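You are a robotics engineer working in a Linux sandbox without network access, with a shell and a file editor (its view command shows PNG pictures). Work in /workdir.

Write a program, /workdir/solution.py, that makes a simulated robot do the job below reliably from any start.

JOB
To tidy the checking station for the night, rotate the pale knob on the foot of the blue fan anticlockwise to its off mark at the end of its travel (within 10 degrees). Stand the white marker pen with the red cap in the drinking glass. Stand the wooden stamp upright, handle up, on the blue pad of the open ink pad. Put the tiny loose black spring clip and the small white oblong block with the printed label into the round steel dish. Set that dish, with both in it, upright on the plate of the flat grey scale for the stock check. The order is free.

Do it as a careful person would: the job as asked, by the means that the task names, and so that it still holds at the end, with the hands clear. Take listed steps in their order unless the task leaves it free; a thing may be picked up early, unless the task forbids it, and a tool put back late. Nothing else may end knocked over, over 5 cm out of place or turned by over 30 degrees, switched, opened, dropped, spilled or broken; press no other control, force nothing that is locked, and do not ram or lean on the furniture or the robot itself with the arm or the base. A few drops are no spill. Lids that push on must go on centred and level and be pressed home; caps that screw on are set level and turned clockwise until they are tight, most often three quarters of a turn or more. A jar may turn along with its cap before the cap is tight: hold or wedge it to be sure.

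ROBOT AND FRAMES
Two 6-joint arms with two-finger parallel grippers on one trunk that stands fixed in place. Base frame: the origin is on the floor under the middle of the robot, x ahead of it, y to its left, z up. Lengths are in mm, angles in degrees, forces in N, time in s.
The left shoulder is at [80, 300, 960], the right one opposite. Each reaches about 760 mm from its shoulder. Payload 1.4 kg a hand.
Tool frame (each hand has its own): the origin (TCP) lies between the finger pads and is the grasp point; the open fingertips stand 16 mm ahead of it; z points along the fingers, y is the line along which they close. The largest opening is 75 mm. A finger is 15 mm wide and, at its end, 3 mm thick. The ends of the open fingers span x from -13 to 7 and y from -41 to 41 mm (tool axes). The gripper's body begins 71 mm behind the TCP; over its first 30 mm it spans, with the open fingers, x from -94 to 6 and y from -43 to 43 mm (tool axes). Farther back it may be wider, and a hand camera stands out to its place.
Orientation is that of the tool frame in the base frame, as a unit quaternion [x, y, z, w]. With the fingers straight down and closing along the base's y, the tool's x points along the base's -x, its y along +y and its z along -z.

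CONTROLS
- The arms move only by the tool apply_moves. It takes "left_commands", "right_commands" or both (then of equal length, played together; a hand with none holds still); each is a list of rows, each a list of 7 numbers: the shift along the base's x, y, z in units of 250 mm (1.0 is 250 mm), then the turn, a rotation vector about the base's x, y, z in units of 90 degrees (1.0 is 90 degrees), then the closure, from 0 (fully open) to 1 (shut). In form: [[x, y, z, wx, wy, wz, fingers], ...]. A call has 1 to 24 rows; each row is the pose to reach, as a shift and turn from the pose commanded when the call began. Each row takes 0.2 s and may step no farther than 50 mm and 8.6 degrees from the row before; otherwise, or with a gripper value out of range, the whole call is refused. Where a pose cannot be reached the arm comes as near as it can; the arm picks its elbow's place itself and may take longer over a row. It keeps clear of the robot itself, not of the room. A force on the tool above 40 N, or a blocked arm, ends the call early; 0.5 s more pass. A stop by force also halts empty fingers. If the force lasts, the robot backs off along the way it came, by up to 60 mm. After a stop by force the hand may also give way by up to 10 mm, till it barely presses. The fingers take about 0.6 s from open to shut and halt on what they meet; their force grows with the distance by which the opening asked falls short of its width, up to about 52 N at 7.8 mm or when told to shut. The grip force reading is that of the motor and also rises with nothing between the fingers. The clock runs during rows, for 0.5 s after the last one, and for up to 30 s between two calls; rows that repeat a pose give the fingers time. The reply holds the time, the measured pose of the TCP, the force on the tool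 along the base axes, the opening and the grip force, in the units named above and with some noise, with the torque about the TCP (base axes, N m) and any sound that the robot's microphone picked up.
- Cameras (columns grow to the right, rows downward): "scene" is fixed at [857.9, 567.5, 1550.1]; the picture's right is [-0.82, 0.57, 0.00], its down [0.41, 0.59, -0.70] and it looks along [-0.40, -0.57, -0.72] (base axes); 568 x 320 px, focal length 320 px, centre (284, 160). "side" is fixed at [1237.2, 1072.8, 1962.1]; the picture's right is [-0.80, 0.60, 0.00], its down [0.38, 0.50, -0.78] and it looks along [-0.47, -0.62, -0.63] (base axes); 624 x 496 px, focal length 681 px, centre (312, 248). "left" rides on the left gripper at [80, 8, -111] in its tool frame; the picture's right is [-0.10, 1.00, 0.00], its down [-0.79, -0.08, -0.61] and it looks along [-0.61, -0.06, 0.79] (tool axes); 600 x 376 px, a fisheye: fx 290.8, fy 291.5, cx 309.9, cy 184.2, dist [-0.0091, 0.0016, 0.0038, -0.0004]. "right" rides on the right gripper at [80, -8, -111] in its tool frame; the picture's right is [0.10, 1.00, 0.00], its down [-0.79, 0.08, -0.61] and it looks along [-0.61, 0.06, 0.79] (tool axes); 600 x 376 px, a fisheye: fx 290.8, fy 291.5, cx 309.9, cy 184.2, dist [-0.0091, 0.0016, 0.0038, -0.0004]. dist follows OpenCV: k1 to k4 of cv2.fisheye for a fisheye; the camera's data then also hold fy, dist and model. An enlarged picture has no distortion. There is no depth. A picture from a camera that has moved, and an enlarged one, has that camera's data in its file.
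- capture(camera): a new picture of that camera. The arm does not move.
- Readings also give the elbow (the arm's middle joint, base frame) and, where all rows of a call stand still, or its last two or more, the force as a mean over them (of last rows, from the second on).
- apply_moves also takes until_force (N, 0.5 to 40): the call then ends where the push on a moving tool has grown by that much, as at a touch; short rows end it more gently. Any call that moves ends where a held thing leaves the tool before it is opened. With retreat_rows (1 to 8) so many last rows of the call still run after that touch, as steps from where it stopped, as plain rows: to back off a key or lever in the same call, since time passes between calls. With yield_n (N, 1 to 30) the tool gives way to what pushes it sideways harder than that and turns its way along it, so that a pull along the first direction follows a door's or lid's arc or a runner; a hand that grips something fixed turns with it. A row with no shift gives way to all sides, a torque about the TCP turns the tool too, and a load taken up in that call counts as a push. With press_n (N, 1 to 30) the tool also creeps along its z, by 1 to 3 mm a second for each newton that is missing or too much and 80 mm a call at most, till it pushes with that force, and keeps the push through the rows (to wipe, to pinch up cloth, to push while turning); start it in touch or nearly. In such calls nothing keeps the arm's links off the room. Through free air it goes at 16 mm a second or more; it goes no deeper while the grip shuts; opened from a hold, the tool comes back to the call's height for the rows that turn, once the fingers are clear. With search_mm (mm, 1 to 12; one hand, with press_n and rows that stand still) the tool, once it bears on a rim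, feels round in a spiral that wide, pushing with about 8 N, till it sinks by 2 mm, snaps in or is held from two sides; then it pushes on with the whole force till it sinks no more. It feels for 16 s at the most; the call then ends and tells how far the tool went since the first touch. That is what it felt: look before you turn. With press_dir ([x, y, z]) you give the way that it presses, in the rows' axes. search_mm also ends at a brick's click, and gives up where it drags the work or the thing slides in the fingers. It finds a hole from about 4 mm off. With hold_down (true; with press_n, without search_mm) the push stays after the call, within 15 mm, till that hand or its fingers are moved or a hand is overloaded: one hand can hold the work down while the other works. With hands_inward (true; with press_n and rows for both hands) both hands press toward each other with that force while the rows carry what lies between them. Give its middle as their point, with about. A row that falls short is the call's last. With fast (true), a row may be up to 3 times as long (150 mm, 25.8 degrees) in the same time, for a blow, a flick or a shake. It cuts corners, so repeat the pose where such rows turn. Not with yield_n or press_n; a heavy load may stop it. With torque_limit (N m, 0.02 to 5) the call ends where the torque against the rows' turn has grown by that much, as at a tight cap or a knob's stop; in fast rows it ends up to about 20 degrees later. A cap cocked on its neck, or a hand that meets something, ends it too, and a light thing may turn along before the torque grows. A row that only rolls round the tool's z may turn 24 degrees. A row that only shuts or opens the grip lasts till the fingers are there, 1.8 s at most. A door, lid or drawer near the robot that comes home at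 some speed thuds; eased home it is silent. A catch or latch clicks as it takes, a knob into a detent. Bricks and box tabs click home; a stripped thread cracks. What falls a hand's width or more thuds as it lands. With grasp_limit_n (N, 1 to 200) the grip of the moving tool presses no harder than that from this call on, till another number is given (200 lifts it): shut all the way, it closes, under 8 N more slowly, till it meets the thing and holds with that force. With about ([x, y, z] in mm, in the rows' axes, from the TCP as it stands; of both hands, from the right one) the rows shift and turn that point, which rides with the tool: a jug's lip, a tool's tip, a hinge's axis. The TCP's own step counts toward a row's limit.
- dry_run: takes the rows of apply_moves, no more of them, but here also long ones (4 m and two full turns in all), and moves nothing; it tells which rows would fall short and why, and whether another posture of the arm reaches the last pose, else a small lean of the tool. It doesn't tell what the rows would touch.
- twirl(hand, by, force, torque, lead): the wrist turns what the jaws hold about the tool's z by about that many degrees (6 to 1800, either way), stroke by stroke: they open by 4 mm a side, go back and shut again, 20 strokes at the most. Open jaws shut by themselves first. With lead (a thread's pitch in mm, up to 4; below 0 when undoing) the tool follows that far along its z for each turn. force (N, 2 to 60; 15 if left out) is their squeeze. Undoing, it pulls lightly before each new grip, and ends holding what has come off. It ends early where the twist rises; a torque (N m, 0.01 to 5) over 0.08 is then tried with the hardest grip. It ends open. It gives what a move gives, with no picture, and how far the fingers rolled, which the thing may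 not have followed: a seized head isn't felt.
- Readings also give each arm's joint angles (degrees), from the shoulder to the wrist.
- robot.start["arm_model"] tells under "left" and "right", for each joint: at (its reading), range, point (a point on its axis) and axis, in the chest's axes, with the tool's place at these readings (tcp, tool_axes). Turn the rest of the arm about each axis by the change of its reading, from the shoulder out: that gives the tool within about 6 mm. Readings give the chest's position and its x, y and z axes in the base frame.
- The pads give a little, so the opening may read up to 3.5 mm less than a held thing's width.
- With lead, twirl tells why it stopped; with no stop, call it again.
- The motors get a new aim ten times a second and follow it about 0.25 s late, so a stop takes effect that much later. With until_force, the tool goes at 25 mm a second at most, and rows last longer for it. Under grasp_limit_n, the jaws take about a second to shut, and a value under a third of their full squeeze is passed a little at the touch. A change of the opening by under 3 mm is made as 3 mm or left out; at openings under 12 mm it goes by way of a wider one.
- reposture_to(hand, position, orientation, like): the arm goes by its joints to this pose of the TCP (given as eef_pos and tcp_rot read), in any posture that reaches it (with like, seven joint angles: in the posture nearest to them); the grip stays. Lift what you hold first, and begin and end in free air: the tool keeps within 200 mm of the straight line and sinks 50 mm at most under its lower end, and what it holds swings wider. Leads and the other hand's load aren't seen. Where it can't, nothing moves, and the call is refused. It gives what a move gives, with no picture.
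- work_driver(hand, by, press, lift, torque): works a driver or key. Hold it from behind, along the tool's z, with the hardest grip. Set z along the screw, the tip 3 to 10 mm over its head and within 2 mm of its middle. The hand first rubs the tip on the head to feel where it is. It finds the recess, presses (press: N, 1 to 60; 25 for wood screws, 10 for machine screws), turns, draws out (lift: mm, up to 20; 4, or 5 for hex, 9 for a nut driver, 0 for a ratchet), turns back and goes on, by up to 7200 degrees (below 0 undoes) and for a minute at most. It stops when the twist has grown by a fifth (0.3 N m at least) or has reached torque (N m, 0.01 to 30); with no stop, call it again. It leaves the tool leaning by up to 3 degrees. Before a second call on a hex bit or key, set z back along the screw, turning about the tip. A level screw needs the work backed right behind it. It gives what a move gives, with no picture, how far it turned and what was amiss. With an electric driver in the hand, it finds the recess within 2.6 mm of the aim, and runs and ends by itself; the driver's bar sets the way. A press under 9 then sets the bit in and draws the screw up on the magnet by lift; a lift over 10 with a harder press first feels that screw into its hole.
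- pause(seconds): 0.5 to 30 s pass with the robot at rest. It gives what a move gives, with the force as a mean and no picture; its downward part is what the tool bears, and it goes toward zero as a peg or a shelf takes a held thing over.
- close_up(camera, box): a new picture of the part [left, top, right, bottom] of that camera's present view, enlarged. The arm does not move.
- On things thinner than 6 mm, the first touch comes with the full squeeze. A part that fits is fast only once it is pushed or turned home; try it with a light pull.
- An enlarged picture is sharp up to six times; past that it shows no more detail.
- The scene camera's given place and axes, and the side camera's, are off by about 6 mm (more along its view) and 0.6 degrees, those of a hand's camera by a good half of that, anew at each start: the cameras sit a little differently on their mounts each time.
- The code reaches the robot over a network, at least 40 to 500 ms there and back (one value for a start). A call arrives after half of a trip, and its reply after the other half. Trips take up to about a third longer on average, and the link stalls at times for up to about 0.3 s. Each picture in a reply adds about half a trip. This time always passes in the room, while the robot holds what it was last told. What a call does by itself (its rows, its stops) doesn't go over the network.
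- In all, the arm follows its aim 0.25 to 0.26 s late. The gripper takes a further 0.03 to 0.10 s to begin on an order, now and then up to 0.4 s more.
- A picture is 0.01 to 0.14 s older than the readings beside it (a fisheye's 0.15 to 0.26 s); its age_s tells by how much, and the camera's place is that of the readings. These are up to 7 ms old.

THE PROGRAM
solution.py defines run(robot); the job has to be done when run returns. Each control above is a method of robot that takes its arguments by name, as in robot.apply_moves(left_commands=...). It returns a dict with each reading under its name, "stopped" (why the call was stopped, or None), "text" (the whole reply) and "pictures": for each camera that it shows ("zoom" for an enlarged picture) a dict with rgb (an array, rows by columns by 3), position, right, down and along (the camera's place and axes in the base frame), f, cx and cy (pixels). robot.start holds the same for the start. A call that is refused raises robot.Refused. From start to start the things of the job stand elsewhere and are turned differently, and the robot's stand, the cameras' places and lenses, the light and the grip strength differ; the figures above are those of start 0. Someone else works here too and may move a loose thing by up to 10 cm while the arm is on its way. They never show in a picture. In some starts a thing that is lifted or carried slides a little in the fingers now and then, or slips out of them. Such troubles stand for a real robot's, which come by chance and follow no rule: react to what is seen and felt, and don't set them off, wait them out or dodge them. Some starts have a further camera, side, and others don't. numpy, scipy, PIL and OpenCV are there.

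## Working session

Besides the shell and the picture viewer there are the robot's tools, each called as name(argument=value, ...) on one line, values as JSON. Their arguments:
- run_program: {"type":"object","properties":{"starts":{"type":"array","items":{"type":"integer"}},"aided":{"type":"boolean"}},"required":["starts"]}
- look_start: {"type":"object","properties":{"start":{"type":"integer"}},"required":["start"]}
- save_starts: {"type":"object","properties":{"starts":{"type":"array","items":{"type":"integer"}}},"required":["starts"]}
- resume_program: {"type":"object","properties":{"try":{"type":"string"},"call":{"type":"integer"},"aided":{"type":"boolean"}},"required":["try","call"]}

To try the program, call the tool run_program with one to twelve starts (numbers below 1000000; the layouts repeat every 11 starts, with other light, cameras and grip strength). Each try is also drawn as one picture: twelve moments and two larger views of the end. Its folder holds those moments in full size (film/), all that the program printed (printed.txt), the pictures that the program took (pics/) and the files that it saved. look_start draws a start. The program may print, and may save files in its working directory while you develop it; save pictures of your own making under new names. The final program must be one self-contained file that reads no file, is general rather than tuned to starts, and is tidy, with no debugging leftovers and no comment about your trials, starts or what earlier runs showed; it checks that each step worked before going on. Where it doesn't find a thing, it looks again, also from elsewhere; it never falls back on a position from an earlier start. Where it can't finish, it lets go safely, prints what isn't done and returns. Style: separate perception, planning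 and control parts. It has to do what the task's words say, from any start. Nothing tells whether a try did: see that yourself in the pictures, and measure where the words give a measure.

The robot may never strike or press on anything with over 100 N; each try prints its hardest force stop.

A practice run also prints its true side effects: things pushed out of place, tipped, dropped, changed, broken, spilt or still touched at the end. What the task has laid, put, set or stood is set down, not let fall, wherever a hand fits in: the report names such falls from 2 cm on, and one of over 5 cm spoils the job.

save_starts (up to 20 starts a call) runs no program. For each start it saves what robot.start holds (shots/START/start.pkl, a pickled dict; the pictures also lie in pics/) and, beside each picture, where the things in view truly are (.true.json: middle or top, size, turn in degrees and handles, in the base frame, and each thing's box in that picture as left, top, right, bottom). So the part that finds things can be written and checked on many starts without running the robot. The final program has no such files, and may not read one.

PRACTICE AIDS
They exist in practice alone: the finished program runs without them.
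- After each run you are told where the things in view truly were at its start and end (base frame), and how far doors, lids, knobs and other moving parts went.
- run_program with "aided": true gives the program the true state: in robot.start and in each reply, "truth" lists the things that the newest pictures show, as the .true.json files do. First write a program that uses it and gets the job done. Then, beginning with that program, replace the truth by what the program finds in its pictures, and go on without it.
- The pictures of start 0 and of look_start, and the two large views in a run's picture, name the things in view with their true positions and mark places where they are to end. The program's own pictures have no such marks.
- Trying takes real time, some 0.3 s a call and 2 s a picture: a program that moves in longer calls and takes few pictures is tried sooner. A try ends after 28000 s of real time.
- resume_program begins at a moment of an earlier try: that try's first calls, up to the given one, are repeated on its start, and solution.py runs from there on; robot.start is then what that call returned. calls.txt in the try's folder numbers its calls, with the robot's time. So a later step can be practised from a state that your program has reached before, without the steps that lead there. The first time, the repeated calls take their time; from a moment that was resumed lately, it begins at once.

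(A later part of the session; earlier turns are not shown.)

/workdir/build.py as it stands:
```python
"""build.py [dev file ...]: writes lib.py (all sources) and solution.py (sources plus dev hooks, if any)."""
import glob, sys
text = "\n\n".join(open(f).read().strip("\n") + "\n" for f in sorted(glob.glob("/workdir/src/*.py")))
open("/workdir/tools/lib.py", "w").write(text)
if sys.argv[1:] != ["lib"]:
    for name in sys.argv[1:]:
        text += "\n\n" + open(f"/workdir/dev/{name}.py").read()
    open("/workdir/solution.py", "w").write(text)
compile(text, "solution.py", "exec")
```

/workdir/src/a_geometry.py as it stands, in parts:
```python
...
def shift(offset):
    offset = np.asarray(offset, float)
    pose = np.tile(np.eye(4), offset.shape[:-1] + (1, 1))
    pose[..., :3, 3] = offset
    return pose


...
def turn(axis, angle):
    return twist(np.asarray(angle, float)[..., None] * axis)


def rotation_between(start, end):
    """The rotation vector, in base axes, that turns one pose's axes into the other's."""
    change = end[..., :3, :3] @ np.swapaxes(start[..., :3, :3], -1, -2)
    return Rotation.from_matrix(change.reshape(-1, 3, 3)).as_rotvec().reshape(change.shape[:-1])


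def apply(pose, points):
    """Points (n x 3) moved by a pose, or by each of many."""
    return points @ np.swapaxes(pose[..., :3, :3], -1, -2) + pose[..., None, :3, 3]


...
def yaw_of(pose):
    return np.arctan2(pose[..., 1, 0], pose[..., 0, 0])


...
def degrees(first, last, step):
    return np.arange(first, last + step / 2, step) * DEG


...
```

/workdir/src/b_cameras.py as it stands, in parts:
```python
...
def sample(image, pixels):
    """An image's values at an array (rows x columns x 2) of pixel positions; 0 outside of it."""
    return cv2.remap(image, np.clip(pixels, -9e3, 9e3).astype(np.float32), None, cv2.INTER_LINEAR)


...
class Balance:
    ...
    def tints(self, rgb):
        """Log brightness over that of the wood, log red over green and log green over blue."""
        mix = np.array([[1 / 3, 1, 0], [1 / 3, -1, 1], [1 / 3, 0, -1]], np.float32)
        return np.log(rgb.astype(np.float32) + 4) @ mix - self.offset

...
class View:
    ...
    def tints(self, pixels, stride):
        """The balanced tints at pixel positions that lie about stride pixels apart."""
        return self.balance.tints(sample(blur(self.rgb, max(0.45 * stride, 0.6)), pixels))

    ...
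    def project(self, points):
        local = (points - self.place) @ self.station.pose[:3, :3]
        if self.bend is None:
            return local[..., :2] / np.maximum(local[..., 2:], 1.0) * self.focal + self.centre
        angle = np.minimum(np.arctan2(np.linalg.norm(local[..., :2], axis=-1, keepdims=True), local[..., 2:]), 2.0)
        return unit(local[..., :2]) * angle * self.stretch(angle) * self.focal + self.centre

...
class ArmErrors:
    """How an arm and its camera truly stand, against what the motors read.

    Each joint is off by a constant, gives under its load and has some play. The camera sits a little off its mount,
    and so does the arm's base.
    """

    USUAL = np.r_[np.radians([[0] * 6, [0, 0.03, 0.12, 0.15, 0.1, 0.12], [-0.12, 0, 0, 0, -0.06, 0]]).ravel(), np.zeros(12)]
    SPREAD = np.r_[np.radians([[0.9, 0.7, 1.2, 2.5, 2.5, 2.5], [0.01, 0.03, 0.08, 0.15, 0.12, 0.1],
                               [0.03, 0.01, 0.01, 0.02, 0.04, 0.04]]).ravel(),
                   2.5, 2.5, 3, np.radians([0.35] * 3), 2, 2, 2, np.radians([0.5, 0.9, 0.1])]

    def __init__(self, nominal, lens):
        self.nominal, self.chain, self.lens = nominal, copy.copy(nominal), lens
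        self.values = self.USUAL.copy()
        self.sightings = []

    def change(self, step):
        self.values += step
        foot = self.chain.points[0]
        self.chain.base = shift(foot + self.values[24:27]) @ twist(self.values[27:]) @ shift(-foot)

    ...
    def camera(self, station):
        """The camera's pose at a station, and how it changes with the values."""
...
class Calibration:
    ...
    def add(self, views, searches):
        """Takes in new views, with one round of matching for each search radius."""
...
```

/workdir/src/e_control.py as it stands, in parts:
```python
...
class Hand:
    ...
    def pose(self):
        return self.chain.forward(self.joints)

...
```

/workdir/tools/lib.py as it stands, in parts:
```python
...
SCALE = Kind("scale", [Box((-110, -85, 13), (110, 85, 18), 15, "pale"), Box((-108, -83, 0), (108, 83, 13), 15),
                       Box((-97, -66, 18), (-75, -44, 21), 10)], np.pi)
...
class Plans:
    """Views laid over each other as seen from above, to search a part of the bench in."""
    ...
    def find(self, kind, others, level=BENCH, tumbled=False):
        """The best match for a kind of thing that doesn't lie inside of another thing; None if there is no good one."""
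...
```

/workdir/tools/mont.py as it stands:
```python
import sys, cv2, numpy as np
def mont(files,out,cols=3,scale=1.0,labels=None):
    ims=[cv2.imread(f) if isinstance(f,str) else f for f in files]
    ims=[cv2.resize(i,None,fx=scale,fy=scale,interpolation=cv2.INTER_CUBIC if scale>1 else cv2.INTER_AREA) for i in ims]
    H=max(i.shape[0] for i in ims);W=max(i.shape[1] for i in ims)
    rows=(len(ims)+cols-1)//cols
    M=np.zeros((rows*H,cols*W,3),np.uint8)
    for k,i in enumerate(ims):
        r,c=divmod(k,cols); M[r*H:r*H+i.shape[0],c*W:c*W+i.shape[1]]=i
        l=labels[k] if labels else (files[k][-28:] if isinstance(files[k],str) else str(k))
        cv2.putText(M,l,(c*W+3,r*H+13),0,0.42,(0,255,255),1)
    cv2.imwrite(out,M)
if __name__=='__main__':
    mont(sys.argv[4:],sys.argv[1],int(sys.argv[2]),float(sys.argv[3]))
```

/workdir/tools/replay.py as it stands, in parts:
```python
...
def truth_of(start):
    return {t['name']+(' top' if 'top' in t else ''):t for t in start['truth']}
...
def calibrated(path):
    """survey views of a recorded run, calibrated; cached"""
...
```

run_program(starts=[100,101,102,103,104,105,106,107,108,109,110], aided=true)

```text
start 100: the program ran to its end; ended at 53 s after 32 calls; force stops 0; side effects: none; picture: runs/007_start100/film.png
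truly, at the start (base frame, mm): desk fan speed dial middle [743.0, -127.0, 807.0], turned to 80.0 degrees (shut 0.0, open 120.0); marker pen middle [410.0, 225.0, 769.0], turned -171.0 degrees; tumbler middle [702.0, 205.0, 806.0], turned -127.0 degrees; rubber stamp middle [528.0, 242.0, 799.0], turned -83.0 degrees; ink pad top [481.0, 113.0, 774.0], turned -88.0 degrees; spare clip middle [652.0, 0.0, 767.0], turned -90.0 degrees; steel parts dish middle [428.0, -282.0, 781.0], turned 170.0 degrees; LED driver middle [572.0, -198.0, 771.0], turned 103.0 degrees; check scale pan top [503.0, -50.0, 778.0], turned -90.0 degrees; check scale tare button middle [399.0, -105.0, 779.0], slid to -0.0 (shut 0.0, open 2.0); ink pad middle [517.0, 114.0, 768.0], turned -88.0 degrees; check scale middle [485.0, -50.0, 769.0], turned -90.0 degrees; spring clip middle [683.0, 473.0, 783.0], turned to -0.0 degrees (shut 0.0, open 145.0); downlight housing middle [665.0, 550.0, 780.0], turned -77.0 degrees; housing's polybag middle [682.0, 538.0, 775.0]; desk fan middle [783.0, -184.0, 959.0], turned -145.0 degrees
truly, at the end (base frame, mm): desk fan speed dial middle [743.0, -127.0, 807.0], turned to 80.0 degrees (shut 0.0, open 120.0); marker pen middle [410.0, 225.0, 769.0], turned -171.0 degrees; tumbler middle [702.0, 205.0, 806.0], turned -127.0 degrees; rubber stamp middle [528.0, 242.0, 799.0], turned -83.0 degrees; ink pad top [481.0, 113.0, 774.0], turned -88.0 degrees; spare clip middle [652.0, 0.0, 767.0], turned -90.0 degrees; steel parts dish middle [428.0, -282.0, 781.0], turned 170.0 degrees; LED driver middle [572.0, -198.0, 771.0], turned 103.0 degrees; check scale pan top [503.0, -50.0, 778.0], turned -90.0 degrees; check scale tare button middle [399.0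, -105.0, 779.0], slid to -0.0 (shut 0.0, open 2.0)
truly, parts that move: desk fan speed dial turns from 0 (shut) to 120 (open) degrees: 80 at the start, 80 to 80 on the way, 80 at the end; check scale tare button slides from 0 (shut) to 2 (open) mm: -0 at the start, -0 to -0 on the way, -0 at the end; spring clip turns from 0 (shut) to 145 (open) degrees: -0 at the start, -0 to -0 on the way, -0 at the end; spring clip turns from 0 (shut) to 145 (open) degrees: -0 at the start, -0 to -0 on the way, -0 at the end; spring clip turns from 0 (shut) to 145 (open) degrees: -0 at the start, -0 to -0 on the way, -0 at the end; count key slides from 0 (shut) to 7 (open) mm: -0 at the start, -0 to -0 on the way, -0 at the end; clear key slides from 0 (shut) to 7 (open) mm: -0 at the start, -0 to -0 on the way, -0 at the end; desk fan vanes turns from 0 (shut) to 180 (open) degrees: 59311.8 at the start, 59311.8 to 133825 on the way, 133825 at the end

start 101: the program ran to its end; ended at 46 s after 32 calls; force stops 0; side effects: none; picture: runs/007_start101/film.png
truly, at the start (base frame, mm): desk fan speed dial middle [743.0, -177.0, 807.0], turned to 80.0 degrees (shut 0.0, open 120.0); marker pen middle [441.0, 243.0, 769.0], turned 105.0 degrees; tumbler middle [703.0, 211.0, 806.0], turned -75.0 degrees; rubber stamp middle [590.0, 257.0, 799.0], turned -87.0 degrees; ink pad top [476.0, 97.0, 774.0], turned -118.0 degrees; spare clip middle [652.0, -50.0, 767.0], turned -90.0 degrees; steel parts dish middle [430.0, -318.0, 781.0], turned -11.0 degrees; LED driver middle [563.0, -317.0, 771.0], turned 84.0 degrees; check scale pan top [503.0, -100.0, 778.0], turned -90.0 degrees; check scale tare button middle [399.0, -155.0, 779.0], slid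 to -0.0 (shut 0.0, open 2.0); check scale middle [485.0, -100.0, 769.0], turned -90.0 degrees; ink pad middle [508.0, 80.0, 768.0], turned -118.0 degrees; spring clip middle [683.0, 423.0, 783.0], turned to -0.0 degrees (shut 0.0, open 145.0); downlight housing middle [665.0, 500.0, 780.0], turned -77.0 degrees; housing's polybag middle [682.0, 488.0, 775.0]; spring clip middle [647.0, 577.0, 783.0], turned to -0.0 degrees (shut 0.0, open 145.0)
truly, at the end (base frame, mm): desk fan speed dial middle [743.0, -177.0, 807.0], turned to 80.0 degrees (shut 0.0, open 120.0); marker pen middle [441.0, 243.0, 769.0], turned 105.0 degrees; tumbler middle [703.0, 211.0, 806.0], turned -75.0 degrees; rubber stamp middle [590.0, 257.0, 799.0], turned -87.0 degrees; ink pad top [476.0, 97.0, 774.0], turned -118.0 degrees; spare clip middle [652.0, -50.0, 767.0], turned -90.0 degrees; steel parts dish middle [430.0, -318.0, 781.0], turned -11.0 degrees; LED driver middle [563.0, -317.0, 771.0], turned 84.0 degrees; check scale pan top [503.0, -100.0, 778.0], turned -90.0 degrees; check scale tare button middle [399.0, -155.0, 779.0], slid to -0.0 (shut 0.0, open 2.0)
truly, parts that move: desk fan speed dial turns from 0 (shut) to 120 (open) degrees: 80 at the start, 80 to 80 on the way, 80 at the end; check scale tare button slides from 0 (shut) to 2 (open) mm: -0 at the start, -0 to -0 on the way, -0 at the end; spring clip turns from 0 (shut) to 145 (open) degrees: -0 at the start, -0 to -0 on the way, -0 at the end; spring clip turns from 0 (shut) to 145 (open) degrees: -0 at the start, -0 to -0 on the way, -0 at the end; spring clip turns from 0 (shut) to 145 (open) degrees: -0 at the start, -0 to -0 on the way, -0 at the end; count key slides from 0 (shut) to 7 (open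) mm: -0 at the start, -0 to -0 on the way, -0 at the end; clear key slides from 0 (shut) to 7 (open) mm: -0 at the start, -0 to -0 on the way, -0 at the end; desk fan vanes turns from 0 (shut) to 180 (open) degrees: 84227.5 at the start, 84227.5 to 121290 on the way, 121290 at the end

start 102: the program ran to its end; ended at 44 s after 32 calls; force stops 0; side effects: none; picture: runs/007_start102/film.png
truly, at the start (base frame, mm): desk fan speed dial middle [693.0, -127.0, 807.0], turned to 80.0 degrees (shut 0.0, open 120.0); marker pen middle [326.0, 126.0, 769.0], turned -87.0 degrees; tumbler middle [596.0, 286.0, 806.0], turned -65.0 degrees; rubber stamp middle [473.0, 303.0, 799.0], turned -21.0 degrees; ink pad top [424.0, 136.0, 774.0], turned -72.0 degrees; spare clip middle [602.0, 0.0, 767.0], turned -90.0 degrees; steel parts dish middle [423.0, -282.0, 781.0], turned -89.0 degrees; LED driver middle [550.0, -230.0, 771.0], turned -90.0 degrees; check scale pan top [453.0, -50.0, 778.0], turned -90.0 degrees; ink pad middle [459.0, 147.0, 768.0], turned -72.0 degrees; check scale tare button middle [349.0, -105.0, 779.0], slid to -0.0 (shut 0.0, open 2.0); check scale middle [435.0, -50.0, 769.0], turned -90.0 degrees; spring clip middle [633.0, 473.0, 783.0], turned to -0.0 degrees (shut 0.0, open 145.0); downlight housing middle [615.0, 550.0, 780.0], turned -77.0 degrees; housing's polybag middle [632.0, 538.0, 775.0]; desk fan middle [733.0, -184.0, 959.0], turned -145.0 degrees
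truly, at the end (base frame, mm): desk fan speed dial middle [693.0, -127.0, 807.0], turned to 80.0 degrees (shut 0.0, open 120.0); marker pen middle [326.0, 126.0, 769.0], turned -87.0 degrees; tumbler middle [596.0, 286.0, 806.0], turned -65.0 degrees; rubber stamp middle [473.0, 303.0, 799.0], turned -21.0 degrees; ink pad top [424.0, 136.0, 774.0], turned -72.0 degrees; spare clip middle [602.0, 0.0, 767.0], turned -90.0 degrees; steel parts dish middle [423.0, -282.0, 781.0], turned -89.0 degrees; LED driver middle [550.0, -230.0, 771.0], turned -90.0 degrees; check scale pan top [453.0, -50.0, 778.0], turned -90.0 degrees; check scale tare button middle [349.0, -105.0, 779.0], slid to -0.0 (shut 0.0, open 2.0); ink pad middle [459.0, 147.0, 768.0], turned -72.0 degrees
truly, parts that move: desk fan speed dial turns from 0 (shut) to 120 (open) degrees: 80 at the start, 80 to 80 on the way, 80 at the end; check scale tare button slides from 0 (shut) to 2 (open) mm: -0 at the start, -0 to -0 on the way, -0 at the end; spring clip turns from 0 (shut) to 145 (open) degrees: -0 at the start, -0 to -0 on the way, -0 at the end; spring clip turns from 0 (shut) to 145 (open) degrees: -0 at the start, -0 to -0 on the way, -0 at the end; spring clip turns from 0 (shut) to 145 (open) degrees: -0 at the start, -0 to -0 on the way, -0 at the end; count key slides from 0 (shut) to 7 (open) mm: -0 at the start, -0 to -0 on the way, -0 at the end; clear key slides from 0 (shut) to 7 (open) mm: -0 at the start, -0 to -0 on the way, -0 at the end; desk fan vanes turns from 0 (shut) to 180 (open) degrees: 53907.7 at the start, 53907.7 to 119348 on the way, 119348 at the end

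start 103: the program ran to its end; ended at 45 s after 32 calls; force stops 0; side effects: none; picture: runs/007_start103/film.png
truly, at the start (base frame, mm): desk fan speed dial middle [743.0, -127.0, 807.0], turned to 80.0 degrees (shut 0.0, open 120.0); marker pen middle [380.0, 170.0, 769.0], turned -90.0 degrees; tumbler middle [690.0, 154.0, 806.0], turned -74.0 degrees; rubber stamp middle [622.0, 328.0, 799.0], turned -152.0 degrees; ink pad top [521.0, 163.0, 774.0], turned -20.0 degrees; spare clip middle [652.0, 0.0, 767.0], turned -90.0 degrees; steel parts dish middle [475.0, -278.0, 781.0], turned -99.0 degrees; LED driver middle [600.0, -230.0, 771.0], turned -90.0 degrees; check scale pan top [503.0, -50.0, 778.0], turned -90.0 degrees; ink pad middle [533.0, 197.0, 768.0], turned -20.0 degrees; check scale tare button middle [399.0, -105.0, 779.0], slid to -0.0 (shut 0.0, open 2.0); check scale middle [485.0, -50.0, 769.0], turned -90.0 degrees; spring clip middle [683.0, 473.0, 783.0], turned to -0.0 degrees (shut 0.0, open 145.0); downlight housing middle [665.0, 550.0, 780.0], turned -77.0 degrees; housing's polybag middle [682.0, 538.0, 775.0]; desk fan middle [783.0, -184.0, 959.0], turned -145.0 degrees
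truly, at the end (base frame, mm): desk fan speed dial middle [743.0, -127.0, 807.0], turned to 80.0 degrees (shut 0.0, open 120.0); marker pen middle [380.0, 170.0, 769.0], turned -90.0 degrees; tumbler middle [690.0, 154.0, 806.0], turned -74.0 degrees; rubber stamp middle [622.0, 328.0, 799.0], turned -152.0 degrees; ink pad top [521.0, 163.0, 774.0], turned -20.0 degrees; spare clip middle [652.0, 0.0, 767.0], turned -90.0 degrees; steel parts dish middle [475.0, -278.0, 781.0], turned -99.0 degrees; LED driver middle [600.0, -230.0, 771.0], turned -90.0 degrees; check scale pan top [503.0, -50.0, 778.0], turned -90.0 degrees; check scale tare button middle [399.0, -105.0, 779.0], slid to -0.0 (shut 0.0, open 2.0)
truly, parts that move: desk fan speed dial turns from 0 (shut) to 120 (open) degrees: 80 at the start, 80 to 80 on the way, 80 at the end; check scale tare button slides from 0 (shut) to 2 (open) mm: -0 at the start, -0 to -0 on the way, -0 at the end; spring clip turns from 0 (shut) to 145 (open) degrees: -0 at the start, -0 to -0 on the way, -0 at the end; spring clip turns from 0 (shut) to 145 (open) degrees: -0 at the start, -0 to -0 on the way, -0 at the end; spring clip turns from 0 (shut) to 145 (open) degrees: -0 at the start, -0 to -0 on the way, -0 at the end; count key slides from 0 (shut) to 7 (open) mm: -0 at the start, -0 to -0 on the way, -0 at the end; clear key slides from 0 (shut) to 7 (open) mm: -0 at the start, -0 to -0 on the way, -0 at the end; desk fan vanes turns from 0 (shut) to 180 (open) degrees: 54589.6 at the start, 54589.6 to 120685 on the way, 120685 at the end

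start 104: the program ran to its end; ended at 51 s after 32 calls; force stops 0; side effects: none; picture: runs/007_start104/film.png
truly, at the start (base frame, mm): desk fan speed dial middle [743.0, -127.0, 807.0], turned to 80.0 degrees (shut 0.0, open 120.0); marker pen middle [426.0, 263.0, 769.0], turned -143.0 degrees; tumbler middle [672.0, 127.0, 806.0], turned 114.0 degrees; rubber stamp middle [439.0, 363.0, 799.0], turned -65.0 degrees; ink pad top [443.0, 116.0, 774.0], turned -76.0 degrees; spare clip middle [652.0, 0.0, 767.0], turned -90.0 degrees; steel parts dish middle [470.0, -282.0, 781.0], turned 75.0 degrees; LED driver middle [600.0, -230.0, 771.0], turned -90.0 degrees; check scale pan top [503.0, -50.0, 778.0], turned -90.0 degrees; check scale tare button middle [399.0, -105.0, 779.0], slid to -0.0 (shut 0.0, open 2.0); ink pad middle [478.0, 125.0, 768.0], turned -76.0 degrees; check scale middle [485.0, -50.0, 769.0], turned -90.0 degrees; spring clip middle [683.0, 473.0, 783.0], turned to -0.0 degrees (shut 0.0, open 145.0); downlight housing middle [665.0, 550.0, 780.0], turned -77.0 degrees; housing's polybag middle [682.0, 538.0, 775.0]; desk fan middle [783.0, -184.0, 959.0], turned -145.0 degrees
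truly, at the end (base frame, mm): desk fan speed dial middle [743.0, -127.0, 807.0], turned to 80.0 degrees (shut 0.0, open 120.0); marker pen middle [426.0, 263.0, 769.0], turned -143.0 degrees; tumbler middle [672.0, 127.0, 806.0], turned 114.0 degrees; rubber stamp middle [439.0, 363.0, 799.0], turned -65.0 degrees; ink pad top [443.0, 116.0, 774.0], turned -76.0 degrees; spare clip middle [652.0, 0.0, 767.0], turned -90.0 degrees; steel parts dish middle [470.0, -282.0, 781.0], turned 75.0 degrees; LED driver middle [600.0, -230.0, 771.0], turned -90.0 degrees; check scale pan top [503.0, -50.0, 778.0], turned -90.0 degrees; check scale tare button middle [399.0, -105.0, 779.0], slid to -0.0 (shut 0.0, open 2.0); ink pad middle [478.0, 125.0, 768.0], turned -76.0 degrees
truly, parts that move: desk fan speed dial turns from 0 (shut) to 120 (open) degrees: 80 at the start, 80 to 80 on the way, 80 at the end; check scale tare button slides from 0 (shut) to 2 (open) mm: -0 at the start, -0 to -0 on the way, -0 at the end; spring clip turns from 0 (shut) to 145 (open) degrees: -0 at the start, -0 to -0 on the way, -0 at the end; spring clip turns from 0 (shut) to 145 (open) degrees: -0 at the start, -0 to -0 on the way, -0 at the end; spring clip turns from 0 (shut) to 145 (open) degrees: -0 at the start, -0 to -0 on the way, -0 at the end; count key slides from 0 (shut) to 7 (open) mm: -0 at the start, -0 to -0 on the way, -0 at the end; clear key slides from 0 (shut) to 7 (open) mm: -0 at the start, -0 to -0 on the way, -0 at the end; desk fan vanes turns from 0 (shut) to 180 (open) degrees: 57695.7 at the start, 57695.7 to 129840 on the way, 129840 at the end

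start 105: the program ran to its end; ended at 48 s after 32 calls; force stops 0; side effects: none; picture: runs/007_start105/film.png
truly, at the start (base frame, mm): desk fan speed dial middle [693.0, -277.0, 807.0], turned to 80.0 degrees (shut 0.0, open 120.0); marker pen middle [330.0, 20.0, 769.0], turned -90.0 degrees; tumbler middle [620.0, 123.0, 806.0], turned 99.0 degrees; crate stand middle [102.0, 1765.0, 305.0], turned -90.0 degrees; rubber stamp middle [328.0, 184.0, 799.0], turned -111.0 degrees; ink pad top [431.0, 54.0, 774.0], turned -89.0 degrees; spare clip middle [602.0, -150.0, 767.0], turned -90.0 degrees; steel parts dish middle [376.0, -414.0, 781.0], turned -113.0 degrees; LED driver middle [527.0, -369.0, 771.0], turned -94.0 degrees; check scale pan top [453.0, -200.0, 778.0], turned -90.0 degrees; check scale tare button middle [349.0, -255.0, 779.0], slid to -0.0 (shut 0.0, open 2.0); check scale middle [435.0, -200.0, 769.0], turned -90.0 degrees; spring clip middle [633.0, 323.0, 783.0], turned to -0.0 degrees (shut 0.0, open 145.0); downlight housing middle [615.0, 400.0, 780.0], turned -77.0 degrees; housing's polybag middle [632.0, 388.0, 775.0]; ink pad middle [467.0, 55.0, 768.0], turned -89.0 degrees
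truly, at the end (base frame, mm): desk fan speed dial middle [693.0, -277.0, 807.0], turned to 80.0 degrees (shut 0.0, open 120.0); marker pen middle [330.0, 20.0, 769.0], turned -90.0 degrees; tumbler middle [620.0, 123.0, 806.0], turned 99.0 degrees; crate stand middle [102.0, 1765.0, 305.0], turned -90.0 degrees; rubber stamp middle [328.0, 184.0, 799.0], turned -111.0 degrees; ink pad top [431.0, 54.0, 774.0], turned -89.0 degrees; spare clip middle [602.0, -150.0, 767.0], turned -90.0 degrees; steel parts dish middle [376.0, -414.0, 781.0], turned -113.0 degrees; LED driver middle [527.0, -369.0, 771.0], turned -94.0 degrees; check scale pan top [453.0, -200.0, 778.0], turned -90.0 degrees; check scale tare button middle [349.0, -255.0, 779.0], slid to -0.0 (shut 0.0, open 2.0); check scale middle [435.0, -200.0, 769.0], turned -90.0 degrees; spring clip middle [597.0, 477.0, 783.0], turned to -0.0 degrees (shut 0.0, open 145.0); downlight housing middle [615.0, 400.0, 780.0], turned -77.0 degrees
truly, parts that move: desk fan speed dial turns from 0 (shut) to 120 (open) degrees: 80 at the start, 80 to 80 on the way, 80 at the end; check scale tare button slides from 0 (shut) to 2 (open) mm: -0 at the start, -0 to -0 on the way, -0 at the end; spring clip turns from 0 (shut) to 145 (open) degrees: -0 at the start, -0 to -0 on the way, -0 at the end; spring clip turns from 0 (shut) to 145 (open) degrees: -0 at the start, -0 to -0 on the way, -0 at the end; spring clip turns from 0 (shut) to 145 (open) degrees: -0 at the start, -0 to -0 on the way, -0 at the end; spring clip turns from 0 (shut) to 145 (open) degrees: -0 at the start, -0 to -0 on the way, -0 at the end; count key slides from 0 (shut) to 7 (open) mm: -0 at the start, -0 to -0 on the way, -0 at the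 end; desk fan vanes turns from 0 (shut) to 180 (open) degrees: 86801.7 at the start, 86801.7 to 125074 on the way, 125074 at the end

start 106: the program ran to its end; ended at 55 s after 32 calls; force stops 0; side effects: none; picture: runs/007_start106/film.png
truly, at the start (base frame, mm): desk fan speed dial middle [693.0, -77.0, 807.0], turned to 80.0 degrees (shut 0.0, open 120.0); marker pen middle [331.0, 203.0, 769.0], turned 90.0 degrees; tumbler middle [657.0, 307.0, 806.0], turned 109.0 degrees; rubber stamp middle [430.0, 383.0, 799.0], turned 63.0 degrees; ink pad top [482.0, 243.0, 774.0], turned 135.0 degrees; spare clip middle [602.0, 50.0, 767.0], turned -90.0 degrees; steel parts dish middle [426.0, -201.0, 781.0], turned -163.0 degrees; LED driver middle [550.0, -180.0, 771.0], turned -90.0 degrees; check scale pan top [453.0, 0.0, 778.0], turned -90.0 degrees; ink pad middle [456.0, 217.0, 768.0], turned 135.0 degrees; check scale tare button middle [349.0, -55.0, 779.0], slid to -0.0 (shut 0.0, open 2.0); check scale middle [435.0, 0.0, 769.0], turned -90.0 degrees; spring clip middle [633.0, 523.0, 783.0], turned to -0.0 degrees (shut 0.0, open 145.0); desk fan middle [733.0, -134.0, 959.0], turned -145.0 degrees; count key middle [676.0, 55.0, 818.0], slid to -0.0 (shut 0.0, open 7.0); downlight housing middle [615.0, 600.0, 780.0], turned -77.0 degrees
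truly, at the end (base frame, mm): desk fan speed dial middle [693.0, -77.0, 807.0], turned to 80.0 degrees (shut 0.0, open 120.0); marker pen middle [331.0, 203.0, 769.0], turned 90.0 degrees; tumbler middle [657.0, 307.0, 806.0], turned 109.0 degrees; rubber stamp middle [430.0, 383.0, 799.0], turned 63.0 degrees; ink pad top [482.0, 243.0, 774.0], turned 135.0 degrees; spare clip middle [602.0, 50.0, 767.0], turned -90.0 degrees; steel parts dish middle [426.0, -201.0, 781.0], turned -163.0 degrees; LED driver middle [550.0, -180.0, 771.0], turned -90.0 degrees; check scale pan top [453.0, 0.0, 778.0], turned -90.0 degrees; ink pad middle [456.0, 217.0, 768.0], turned 135.0 degrees
truly, parts that move: desk fan speed dial turns from 0 (shut) to 120 (open) degrees: 80 at the start, 80 to 80 on the way, 80 at the end; check scale tare button slides from 0 (shut) to 2 (open) mm: -0 at the start, -0 to -0 on the way, -0 at the end; spring clip turns from 0 (shut) to 145 (open) degrees: -0 at the start, -0 to -0 on the way, -0 at the end; count key slides from 0 (shut) to 7 (open) mm: -0 at the start, -0 to -0 on the way, -0 at the end; spring clip turns from 0 (shut) to 145 (open) degrees: -0 at the start, -0 to -0 on the way, -0 at the end; spring clip turns from 0 (shut) to 145 (open) degrees: -0 at the start, -0 to -0 on the way, -0 at the end; clear key slides from 0 (shut) to 7 (open) mm: -0 at the start, -0 to -0 on the way, -0 at the end; desk fan vanes turns from 0 (shut) to 180 (open) degrees: 59943.1 at the start, 59943.1 to 136600 on the way, 136600 at the end

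start 107: the program ran to its end; ended at 53 s after 32 calls; force stops 0; side effects: none; picture: runs/007_start107/film.png
truly, at the start (base frame, mm): desk fan speed dial middle [693.0, -127.0, 807.0], turned to 80.0 degrees (shut 0.0, open 120.0); marker pen middle [344.0, 185.0, 769.0], turned -89.0 degrees; tumbler middle [649.0, 173.0, 806.0], turned 131.0 degrees; crate stand middle [102.0, 1915.0, 305.0], turned -90.0 degrees; rubber stamp middle [404.0, 238.0, 799.0], turned -71.0 degrees; ink pad top [512.0, 267.0, 774.0], turned -172.0 degrees; spare clip middle [602.0, 0.0, 767.0], turned -90.0 degrees; steel parts dish middle [416.0, -281.0, 781.0], turned -178.0 degrees; LED driver middle [550.0, -230.0, 771.0], turned -90.0 degrees; check scale pan top [453.0, -50.0, 778.0], turned -90.0 degrees; ink pad middle [517.0, 231.0, 768.0], turned -172.0 degrees; check scale tare button middle [349.0, -105.0, 779.0], slid to -0.0 (shut 0.0, open 2.0); check scale middle [435.0, -50.0, 769.0], turned -90.0 degrees; spring clip middle [633.0, 473.0, 783.0], turned to -0.0 degrees (shut 0.0, open 145.0); downlight housing middle [615.0, 550.0, 780.0], turned -77.0 degrees; housing's polybag middle [632.0, 538.0, 775.0]
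truly, at the end (base frame, mm): desk fan speed dial middle [693.0, -127.0, 807.0], turned to 80.0 degrees (shut 0.0, open 120.0); marker pen middle [344.0, 185.0, 769.0], turned -89.0 degrees; tumbler middle [649.0, 173.0, 806.0], turned 131.0 degrees; crate stand middle [102.0, 1915.0, 305.0], turned -90.0 degrees; rubber stamp middle [404.0, 238.0, 799.0], turned -71.0 degrees; ink pad top [512.0, 267.0, 774.0], turned -172.0 degrees; spare clip middle [602.0, 0.0, 767.0], turned -90.0 degrees; steel parts dish middle [416.0, -281.0, 781.0], turned -178.0 degrees; LED driver middle [550.0, -230.0, 771.0], turned -90.0 degrees; check scale pan top [453.0, -50.0, 778.0], turned -90.0 degrees; check scale tare button middle [349.0, -105.0, 779.0], slid to -0.0 (shut 0.0, open 2.0); ink pad middle [517.0, 231.0, 768.0], turned -172.0 degrees
truly, parts that move: desk fan speed dial turns from 0 (shut) to 120 (open) degrees: 80 at the start, 80 to 80 on the way, 80 at the end; check scale tare button slides from 0 (shut) to 2 (open) mm: -0 at the start, -0 to -0 on the way, -0 at the end; spring clip turns from 0 (shut) to 145 (open) degrees: -0 at the start, -0 to -0 on the way, -0 at the end; spring clip turns from 0 (shut) to 145 (open) degrees: -0 at the start, -0 to -0 on the way, -0 at the end; spring clip turns from 0 (shut) to 145 (open) degrees: -0 at the start, -0 to -0 on the way, -0 at the end; count key slides from 0 (shut) to 7 (open) mm: -0 at the start, -0 to -0 on the way, -0 at the end; clear key slides from 0 (shut) to 7 (open) mm: -0 at the start, -0 to -0 on the way, -0 at the end; desk fan vanes turns from 0 (shut) to 180 (open) degrees: 58503.8 at the start, 58503.8 to 132892 on the way, 132892 at the end

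start 108: the program ran to its end; ended at 47 s after 32 calls; force stops 0; side effects: none; picture: runs/007_start108/film.png
truly, at the start (base frame, mm): desk fan speed dial middle [743.0, -127.0, 807.0], turned to 80.0 degrees (shut 0.0, open 120.0); marker pen middle [403.0, 222.0, 769.0], turned 176.0 degrees; tumbler middle [706.0, 227.0, 806.0], turned -94.0 degrees; rubber stamp middle [528.0, 265.0, 799.0], turned 54.0 degrees; ink pad top [464.0, 130.0, 774.0], turned -90.0 degrees; spare clip middle [652.0, 0.0, 767.0], turned -90.0 degrees; steel parts dish middle [463.0, -280.0, 781.0], turned -74.0 degrees; LED driver middle [600.0, -230.0, 771.0], turned -90.0 degrees; check scale pan top [503.0, -50.0, 778.0], turned -90.0 degrees; check scale tare button middle [399.0, -105.0, 779.0], slid to -0.0 (shut 0.0, open 2.0); ink pad middle [500.0, 130.0, 768.0], turned -90.0 degrees; check scale middle [485.0, -50.0, 769.0], turned -90.0 degrees; spring clip middle [683.0, 473.0, 783.0], turned to -0.0 degrees (shut 0.0, open 145.0); downlight housing middle [665.0, 550.0, 780.0], turned -77.0 degrees; housing's polybag middle [682.0, 538.0, 775.0]; desk fan middle [783.0, -184.0, 959.0], turned -145.0 degrees
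truly, at the end (base frame, mm): desk fan speed dial middle [743.0, -127.0, 807.0], turned to 80.0 degrees (shut 0.0, open 120.0); marker pen middle [403.0, 222.0, 769.0], turned 176.0 degrees; tumbler middle [706.0, 227.0, 806.0], turned -94.0 degrees; rubber stamp middle [528.0, 265.0, 799.0], turned 54.0 degrees; ink pad top [464.0, 130.0, 774.0], turned -90.0 degrees; spare clip middle [652.0, 0.0, 767.0], turned -90.0 degrees; steel parts dish middle [463.0, -280.0, 781.0], turned -74.0 degrees; LED driver middle [600.0, -230.0, 771.0], turned -90.0 degrees; check scale pan top [503.0, -50.0, 778.0], turned -90.0 degrees; check scale tare button middle [399.0, -105.0, 779.0], slid to -0.0 (shut 0.0, open 2.0)
truly, parts that move: desk fan speed dial turns from 0 (shut) to 120 (open) degrees: 80 at the start, 80 to 80 on the way, 80 at the end; check scale tare button slides from 0 (shut) to 2 (open) mm: -0 at the start, -0 to -0 on the way, -0 at the end; spring clip turns from 0 (shut) to 145 (open) degrees: -0 at the start, -0 to -0 on the way, -0 at the end; spring clip turns from 0 (shut) to 145 (open) degrees: -0 at the start, -0 to -0 on the way, -0 at the end; spring clip turns from 0 (shut) to 145 (open) degrees: -0 at the start, -0 to -0 on the way, -0 at the end; count key slides from 0 (shut) to 7 (open) mm: -0 at the start, -0 to -0 on the way, -0 at the end; clear key slides from 0 (shut) to 7 (open) mm: -0 at the start, -0 to -0 on the way, -0 at the end; desk fan vanes turns from 0 (shut) to 180 (open) degrees: 55423 at the start, 55423 to 123939 on the way, 123939 at the end

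start 109: the program ran to its end; ended at 65 s after 32 calls; force stops 0; side effects: none; picture: runs/007_start109/film.png
truly, at the start (base frame, mm): desk fan speed dial middle [693.0, -77.0, 807.0], turned to 80.0 degrees (shut 0.0, open 120.0); marker pen middle [329.0, 178.0, 769.0], turned -106.0 degrees; tumbler middle [647.0, 281.0, 806.0], turned 79.0 degrees; rubber stamp middle [553.0, 313.0, 799.0], turned -29.0 degrees; ink pad top [493.0, 160.0, 774.0], turned 82.0 degrees; spare clip middle [602.0, 50.0, 767.0], turned -90.0 degrees; steel parts dish middle [381.0, -210.0, 781.0], turned 50.0 degrees; LED driver middle [550.0, -180.0, 771.0], turned -90.0 degrees; check scale pan top [453.0, 0.0, 778.0], turned -90.0 degrees; ink pad middle [457.0, 165.0, 768.0], turned 82.0 degrees; check scale tare button middle [349.0, -55.0, 779.0], slid to -0.0 (shut 0.0, open 2.0); check scale middle [435.0, 0.0, 769.0], turned -90.0 degrees; spring clip middle [633.0, 523.0, 783.0], turned to -0.0 degrees (shut 0.0, open 145.0); desk fan middle [733.0, -134.0, 959.0], turned -145.0 degrees; count key middle [676.0, 55.0, 818.0], slid to -0.0 (shut 0.0, open 7.0); downlight housing middle [615.0, 600.0, 780.0], turned -77.0 degrees
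truly, at the end (base frame, mm): desk fan speed dial middle [693.0, -77.0, 807.0], turned to 80.0 degrees (shut 0.0, open 120.0); marker pen middle [329.0, 178.0, 769.0], turned -106.0 degrees; tumbler middle [647.0, 281.0, 806.0], turned 79.0 degrees; rubber stamp middle [553.0, 313.0, 799.0], turned -29.0 degrees; ink pad top [493.0, 160.0, 774.0], turned 82.0 degrees; spare clip middle [602.0, 50.0, 767.0], turned -90.0 degrees; steel parts dish middle [381.0, -210.0, 781.0], turned 50.0 degrees; LED driver middle [550.0, -180.0, 771.0], turned -90.0 degrees; check scale pan top [453.0, 0.0, 778.0], turned -90.0 degrees; ink pad middle [457.0, 165.0, 768.0], turned 82.0 degrees; check scale tare button middle [349.0, -55.0, 779.0], slid to -0.0 (shut 0.0, open 2.0)
truly, parts that move: desk fan speed dial turns from 0 (shut) to 120 (open) degrees: 80 at the start, 80 to 80 on the way, 80 at the end; check scale tare button slides from 0 (shut) to 2 (open) mm: -0 at the start, -0 to -0 on the way, -0 at the end; spring clip turns from 0 (shut) to 145 (open) degrees: -0 at the start, -0 to -0 on the way, -0 at the end; count key slides from 0 (shut) to 7 (open) mm: -0 at the start, -0 to -0 on the way, -0 at the end; spring clip turns from 0 (shut) to 145 (open) degrees: -0 at the start, -0 to -0 on the way, -0 at the end; spring clip turns from 0 (shut) to 145 (open) degrees: -0 at the start, -0 to -0 on the way, -0 at the end; clear key slides from 0 (shut) to 7 (open) mm: -0 at the start, -0 to -0 on the way, -0 at the end; desk fan vanes turns from 0 (shut) to 180 (open) degrees: 65321.1 at the start, 65321.1 to 152688 on the way, 152688 at the end

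start 110: the program ran to its end; ended at 45 s after 32 calls; force stops 0; side effects: none; picture: runs/007_start110/film.png
truly, at the start (base frame, mm): desk fan speed dial middle [743.0, -77.0, 807.0], turned to 80.0 degrees (shut 0.0, open 120.0); marker pen middle [411.0, 337.0, 769.0], turned -64.0 degrees; tumbler middle [580.0, 290.0, 806.0], turned -95.0 degrees; rubber stamp middle [568.0, 406.0, 799.0], turned -4.0 degrees; ink pad top [464.0, 180.0, 774.0], turned -90.0 degrees; spare clip middle [652.0, 50.0, 767.0], turned -90.0 degrees; steel parts dish middle [439.0, -225.0, 781.0], turned -134.0 degrees; LED driver middle [600.0, -180.0, 771.0], turned -90.0 degrees; check scale pan top [503.0, 0.0, 778.0], turned -90.0 degrees; ink pad middle [500.0, 180.0, 768.0], turned -90.0 degrees; check scale tare button middle [399.0, -55.0, 779.0], slid to -0.0 (shut 0.0, open 2.0); check scale middle [485.0, 0.0, 769.0], turned -90.0 degrees; spring clip middle [683.0, 523.0, 783.0], turned to -0.0 degrees (shut 0.0, open 145.0); count key middle [726.0, 55.0, 818.0], slid to -0.0 (shut 0.0, open 7.0); downlight housing middle [665.0, 600.0, 780.0], turned -77.0 degrees; desk fan middle [783.0, -134.0, 959.0], turned -145.0 degrees
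truly, at the end (base frame, mm): desk fan speed dial middle [743.0, -77.0, 807.0], turned to 80.0 degrees (shut 0.0, open 120.0); marker pen middle [411.0, 337.0, 769.0], turned -64.0 degrees; tumbler middle [580.0, 290.0, 806.0], turned -95.0 degrees; rubber stamp middle [568.0, 406.0, 799.0], turned -4.0 degrees; ink pad top [464.0, 180.0, 774.0], turned -90.0 degrees; spare clip middle [652.0, 50.0, 767.0], turned -90.0 degrees; steel parts dish middle [439.0, -225.0, 781.0], turned -134.0 degrees; LED driver middle [600.0, -180.0, 771.0], turned -90.0 degrees; check scale pan top [503.0, 0.0, 778.0], turned -90.0 degrees; ink pad middle [500.0, 180.0, 768.0], turned -90.0 degrees
truly, parts that move: desk fan speed dial turns from 0 (shut) to 120 (open) degrees: 80 at the start, 80 to 80 on the way, 80 at the end; check scale tare button slides from 0 (shut) to 2 (open) mm: -0 at the start, -0 to -0 on the way, -0 at the end; spring clip turns from 0 (shut) to 145 (open) degrees: -0 at the start, -0 to -0 on the way, -0 at the end; count key slides from 0 (shut) to 7 (open) mm: -0 at the start, -0 to -0 on the way, -0 at the end; spring clip turns from 0 (shut) to 145 (open) degrees: -0 at the start, -0 to -0 on the way, -0 at the end; spring clip turns from 0 (shut) to 145 (open) degrees: -0 at the start, -0 to -0 on the way, -0 at the end; clear key slides from 0 (shut) to 7 (open) mm: -0 at the start, -0 to -0 on the way, -0 at the end; desk fan vanes turns from 0 (shut) to 180 (open) degrees: 54513.8 at the start, 54513.8 to 120256 on the way, 120256 at the end
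```

```bash
cd /workdir; cat > /tmp/f2.py <<'E'
import sys; sys.path.insert(0,'/workdir/tools')
from replay import *
for n in sys.argv[1:]:
    start,errors,use,sup=calibrated(f'runs/007_start{n}')
    res=np.array([np.r_[st.pose[:3,3]-e[:3,3],np.degrees(rotation_between(e,st.pose))] for st in [v.station for v in use] if st.side for e in [errors[st.side].camera(st)[0]]])
    print(n,min(sup),np.abs(res).max(0),[len(e.sightings) for e in errors.values()],*[(np.degrees(e.values[:6]).round(1),np.degrees(e.values[27:29]).round(1)) for e in errors.values()])
E
(python /tmp/f2.py 100 101 102 103 104 105 > /tmp/o1 &  python /tmp/f2.py 106 107 108 109 110 > /tmp/o2; wait); cat /tmp/o1 /tmp/o2 | sed 's/array//g'
```

```text
100 221 [0.7  0.43 0.72 0.07 0.12 0.05] [2, 2] (([ 0.3, -0.2,  0.3,  0.7, -0.9, -3. ]), ([ 0.1, -1.3])) (([-0.6, -0.2,  0.2,  2.8, -0.8, -1. ]), ([-0.2, -0.8]))
101 261 [2.52 2.41 0.67 0.12 0.13 0.12] [2, 2] (([-0.3, -1.2,  0.7,  1.5, -0.7, -1. ]), ([-0.1, -1.2])) (([-0. , -0.7,  0.6,  0.8, -1. , -2.5]), ([ 0. , -0.8]))
102 157 [1.13 0.69 0.85 0.08 0.23 0.1 ] [2, 2] (([ 1.4, -0.3, -0.2, -0.4,  0.5, -4.5]), ([ 0. , -0.5])) (([-1. ,  0. , -0.7,  3.9, -0.1, -0.3]), ([ 0.3, -0.6]))
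103 171 [0.52 0.52 0.35 0.05 0.08 0.12] [2, 1] (([-0.5, -0.3, -0.3, -2.4, -2.1, -5.5]), ([ 0.1, -0.5])) (([ 0.1,  0.6, -0.6, -2.1,  1.5, -2.5]), ([ 0.2, -1.4]))
104 158 [0.65 0.71 0.86 0.1  0.09 0.08] [2, 2] (([-2.5,  0.5, -0.8,  3. , -1.3, -1. ]), ([ 0.4, -0.8])) (([ 2. ,  0.3, -0.2, -4.3,  0.7, -4.8]), ([ 0.2, -0.4]))
105 343 [0.79 0.48 0.54 0.1  0.11 0.08] [2, 2] (([ 0.2, -0.6,  0.1, -0.7, -2.6,  2.9]), ([ 0.1, -0.7])) (([-2.1, -0.1,  0.2,  2.6, -2.8,  3.3]), ([-0.3, -0.9]))
106 117 [0.43 0.61 0.32 0.03 0.06 0.05] [2, 2] (([-0.3, -0.5,  0.2,  0.4, -0.1, -1.5]), ([ 0. , -0.5])) (([ 1. , -0.1,  0.1, -0.4,  2.6, -1.7]), ([ 0.2, -1.2]))
107 174 [0.6  0.59 0.42 0.06 0.1  0.04] [2, 2] (([ 0.5, -0.3,  0.2,  1. ,  0.2,  0.7]), ([ 0.2, -0.9])) (([ 0.6,  0.2,  0.1,  2.4,  3.2, -0.8]), ([ 0. , -1.1]))
108 173 [0.56 0.56 0.5  0.09 0.11 0.08] [2, 2] (([-0.6, -0. , -0.1,  1.6,  2.9, -1.8]), ([-0.2, -0.7])) (([ 0.9, -0.1, -0.3, -1.6, -1. ,  0.7]), ([-0. , -1.1]))
109 184 [0.61 0.49 0.42 0.08 0.12 0.06] [2, 2] (([ 0.5, -0.6,  0.6, -1. , -0.3, -2.5]), ([-0. , -0.9])) (([-1.1,  0.6,  0.8,  1.4, -1.3,  6. ]), ([-0.1, -1.1]))
110 119 [0.44 0.41 0.43 0.05 0.07 0.06] [2, 2] (([ 0.1, -0.2, -0. , -3.8, -1.7,  0.8]), ([ 0.1, -1.2])) (([-1.4, -0.2,  0.3, -1.1, -1.6, -0.4]), ([-0.2, -1.3]))
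```

```bash
cd /workdir; python - <<'E'
s=open('src/b_cameras.py').read()
s=s.replace("""[-0.12, 0, 0, 0, -0.06, 0]]).ravel(), np.zeros(12)]""","""[-0.12, 0, 0, 0, -0.06, 0]]).ravel(),
                  np.zeros(9), np.radians([0, -0.9, 0])]""").replace("np.radians([0.5, 0.9, 0.1])]","np.radians([0.3, 0.4, 0.1])]")
s=s.replace("[[0.9, 0.7, 1.2, 2.5, 2.5, 2.5],","[[1.2, 0.6, 0.7, 2.5, 2.2, 3],")
s=s.replace("""        self.values = self.USUAL.copy()
""","""        self.values = np.zeros(len(self.USUAL))
        self.change(self.USUAL)
""")
open('src/b_cameras.py','w').write(s)
E
python build.py lib; cat > /tmp/f3.py <<'E'
import sys; sys.path.insert(0,'/workdir/tools')
from replay import *
out={}
for n in range(100,111):
    start,errors,use,sup=calibrated(f'runs/007_start{n}'); T=truth_of(start)
    pl=Plans(use,(260,-540),(900,560)); sc=pl.find(SCALE,[]); 
    P=sc.pose if sc.pose[0,0]>0 else sc.pose@turn(Z,np.pi)
    G=P@shift(-np.array(T['check scale']['centre'])+[0,0,9]); g=lambda p:apply(G,np.array([p],float))[0]
    print(n,(g(T['check scale']['centre'])-T['check scale']['centre'])[:2],np.degrees(yaw_of(P)).round(1),round(sc.quality,2),end=' | ')
    c=np.array(T['spare clip']['centre']); pad=np.array(T['ink pad top']['top']); pm=np.array(T['ink pad']['centre']); k=np.array(T['desk fan speed dial']['centre'])
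    spots=dict(scale=T['check scale pan top']['top'],counter=c+[60,-25,25],counter2=c+[72,15,25],clip=c,pad=pad,lid=2*pm-pad+[0,0,0],knob=k,fan=k+[0,-60,-28],block=np.add(T['LED driver']['centre'],[0,0,-4]),
       ball=np.add(T['rubber stamp']['centre'],[0,0,22]),sbase=np.add(T['rubber stamp']['centre'],[0,0,-30]),pen=T['marker pen']['centre'],dish=T['steel parts dish']['centre'],wood=c+[-30,40,-7],display=np.add(T['check scale tare button']['centre'],[0,45,0]))
    for name,p in spots.items():
        for v in use:
            px=v.project(g(p)[None])[None]
            if sample(v.clear,px).min()>.99 and np.linalg.norm(g(p)-v.place)/v.focal[0]<1.3: out.setdefault(name,[]).append(v.tints(px,2)[0,0])
    if n%3==0: print()
print()
for k,v in out.items():
    v=np.array(v); print(k.ljust(8),len(v),*[np.percentile(a,[8,50,92]) for a in (v[:,0],v[:,1],v[:,2],v[:,1]+v[:,2],v[:,2]-v[:,1])])
E
python /tmp/f3.py
```

```text
100 [-13.46  -4.03] -0.7 0.95 | 101 [-13.37   0.44] 0.1 0.69 | 102 [-10.05  -5.87] -0.9 0.94 | 
103 [ 8.9  -3.36] -0.1 0.91 | 104 [ 4.14 12.19] 1.9 0.96 | 105 [-11.01  -7.5 ] -1.6 0.86 | 
106 [-4.07 -0.39] 0.3 0.94 | 107 [-15.2   -5.29] -0.4 0.88 | 108 [-0.99 12.14] 1.4 0.94 | 
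109 [-7.67 -1.57] 0.4 0.85 | 110 [ 4.36 -4.96] -1.1 0.8 | 
scale    56 [0.48 0.52 0.66] [0.07 0.08 0.09] [0.1  0.1  0.12] [0.17 0.19 0.2 ] [0.01 0.02 0.04]
counter  23 [0.16 0.25 0.88] [0.   0.02 0.16] [0.12 0.15 0.16] [0.16 0.16 0.29] [-0.03  0.13  0.15]
counter2 22 [-0.01  0.15  0.27] [-0.03 -0.01  0.01] [0.14 0.16 0.17] [0.13 0.15 0.16] [0.14 0.17 0.2 ]
clip     34 [-1.42 -1.3  -0.75] [0.17 0.22 0.3 ] [0.15 0.2  0.29] [0.33 0.42 0.56] [-0.08 -0.02  0.05]
pad      62 [0.04 0.14 0.26] [-0.33 -0.29 -0.24] [-0.46 -0.43 -0.39] [-0.8  -0.71 -0.64] [-0.17 -0.14 -0.12]
lid      54 [0.13 0.25 0.38] [0.1  0.11 0.12] [0.09 0.11 0.12] [0.19 0.22 0.23] [-0.02 -0.    0.01]
knob     24 [0.54 0.74 0.81] [0.08 0.09 0.1 ] [0.07 0.08 0.1 ] [0.15 0.17 0.19] [-0.02 -0.01  0.  ]
fan      24 [-0.17 -0.07  0.04] [-0.55 -0.44  0.07] [-0.53 -0.5   0.03] [-1.08 -0.94  0.1 ] [-0.15 -0.04  0.02]
block    47 [0.6  0.89 1.03] [0.07 0.09 0.11] [0.06 0.09 0.12] [0.14 0.19 0.23] [-0.02 -0.    0.02]
ball     61 [0.38 0.53 0.65] [0.29 0.34 0.36] [0.4  0.45 0.5 ] [0.68 0.79 0.85] [0.09 0.11 0.14]
sbase    49 [-0.39 -0.22  0.18] [0.4  0.43 0.47] [0.54 0.6  0.67] [0.94 1.03 1.13] [0.14 0.16 0.22]
pen      47 [0.88 0.96 1.07] [0.08 0.09 0.11] [0.07 0.1  0.11] [0.14 0.19 0.22] [-0.01  0.    0.01]
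dish     51 [0.2  0.62 1.01] [0.1  0.11 0.13] [0.08 0.13 0.15] [0.18 0.25 0.27] [0.   0.02 0.03]
wood     41 [-0.05  0.08  0.12] [0.29 0.3  0.31] [0.29 0.3  0.31] [0.58 0.6  0.62] [-0.02 -0.01  0.01]
display  57 [-0.06  0.31  0.8 ] [-0.01  0.03  0.07] [0.13 0.17 0.21] [0.17 0.2  0.22] [0.07 0.15 0.21]
```

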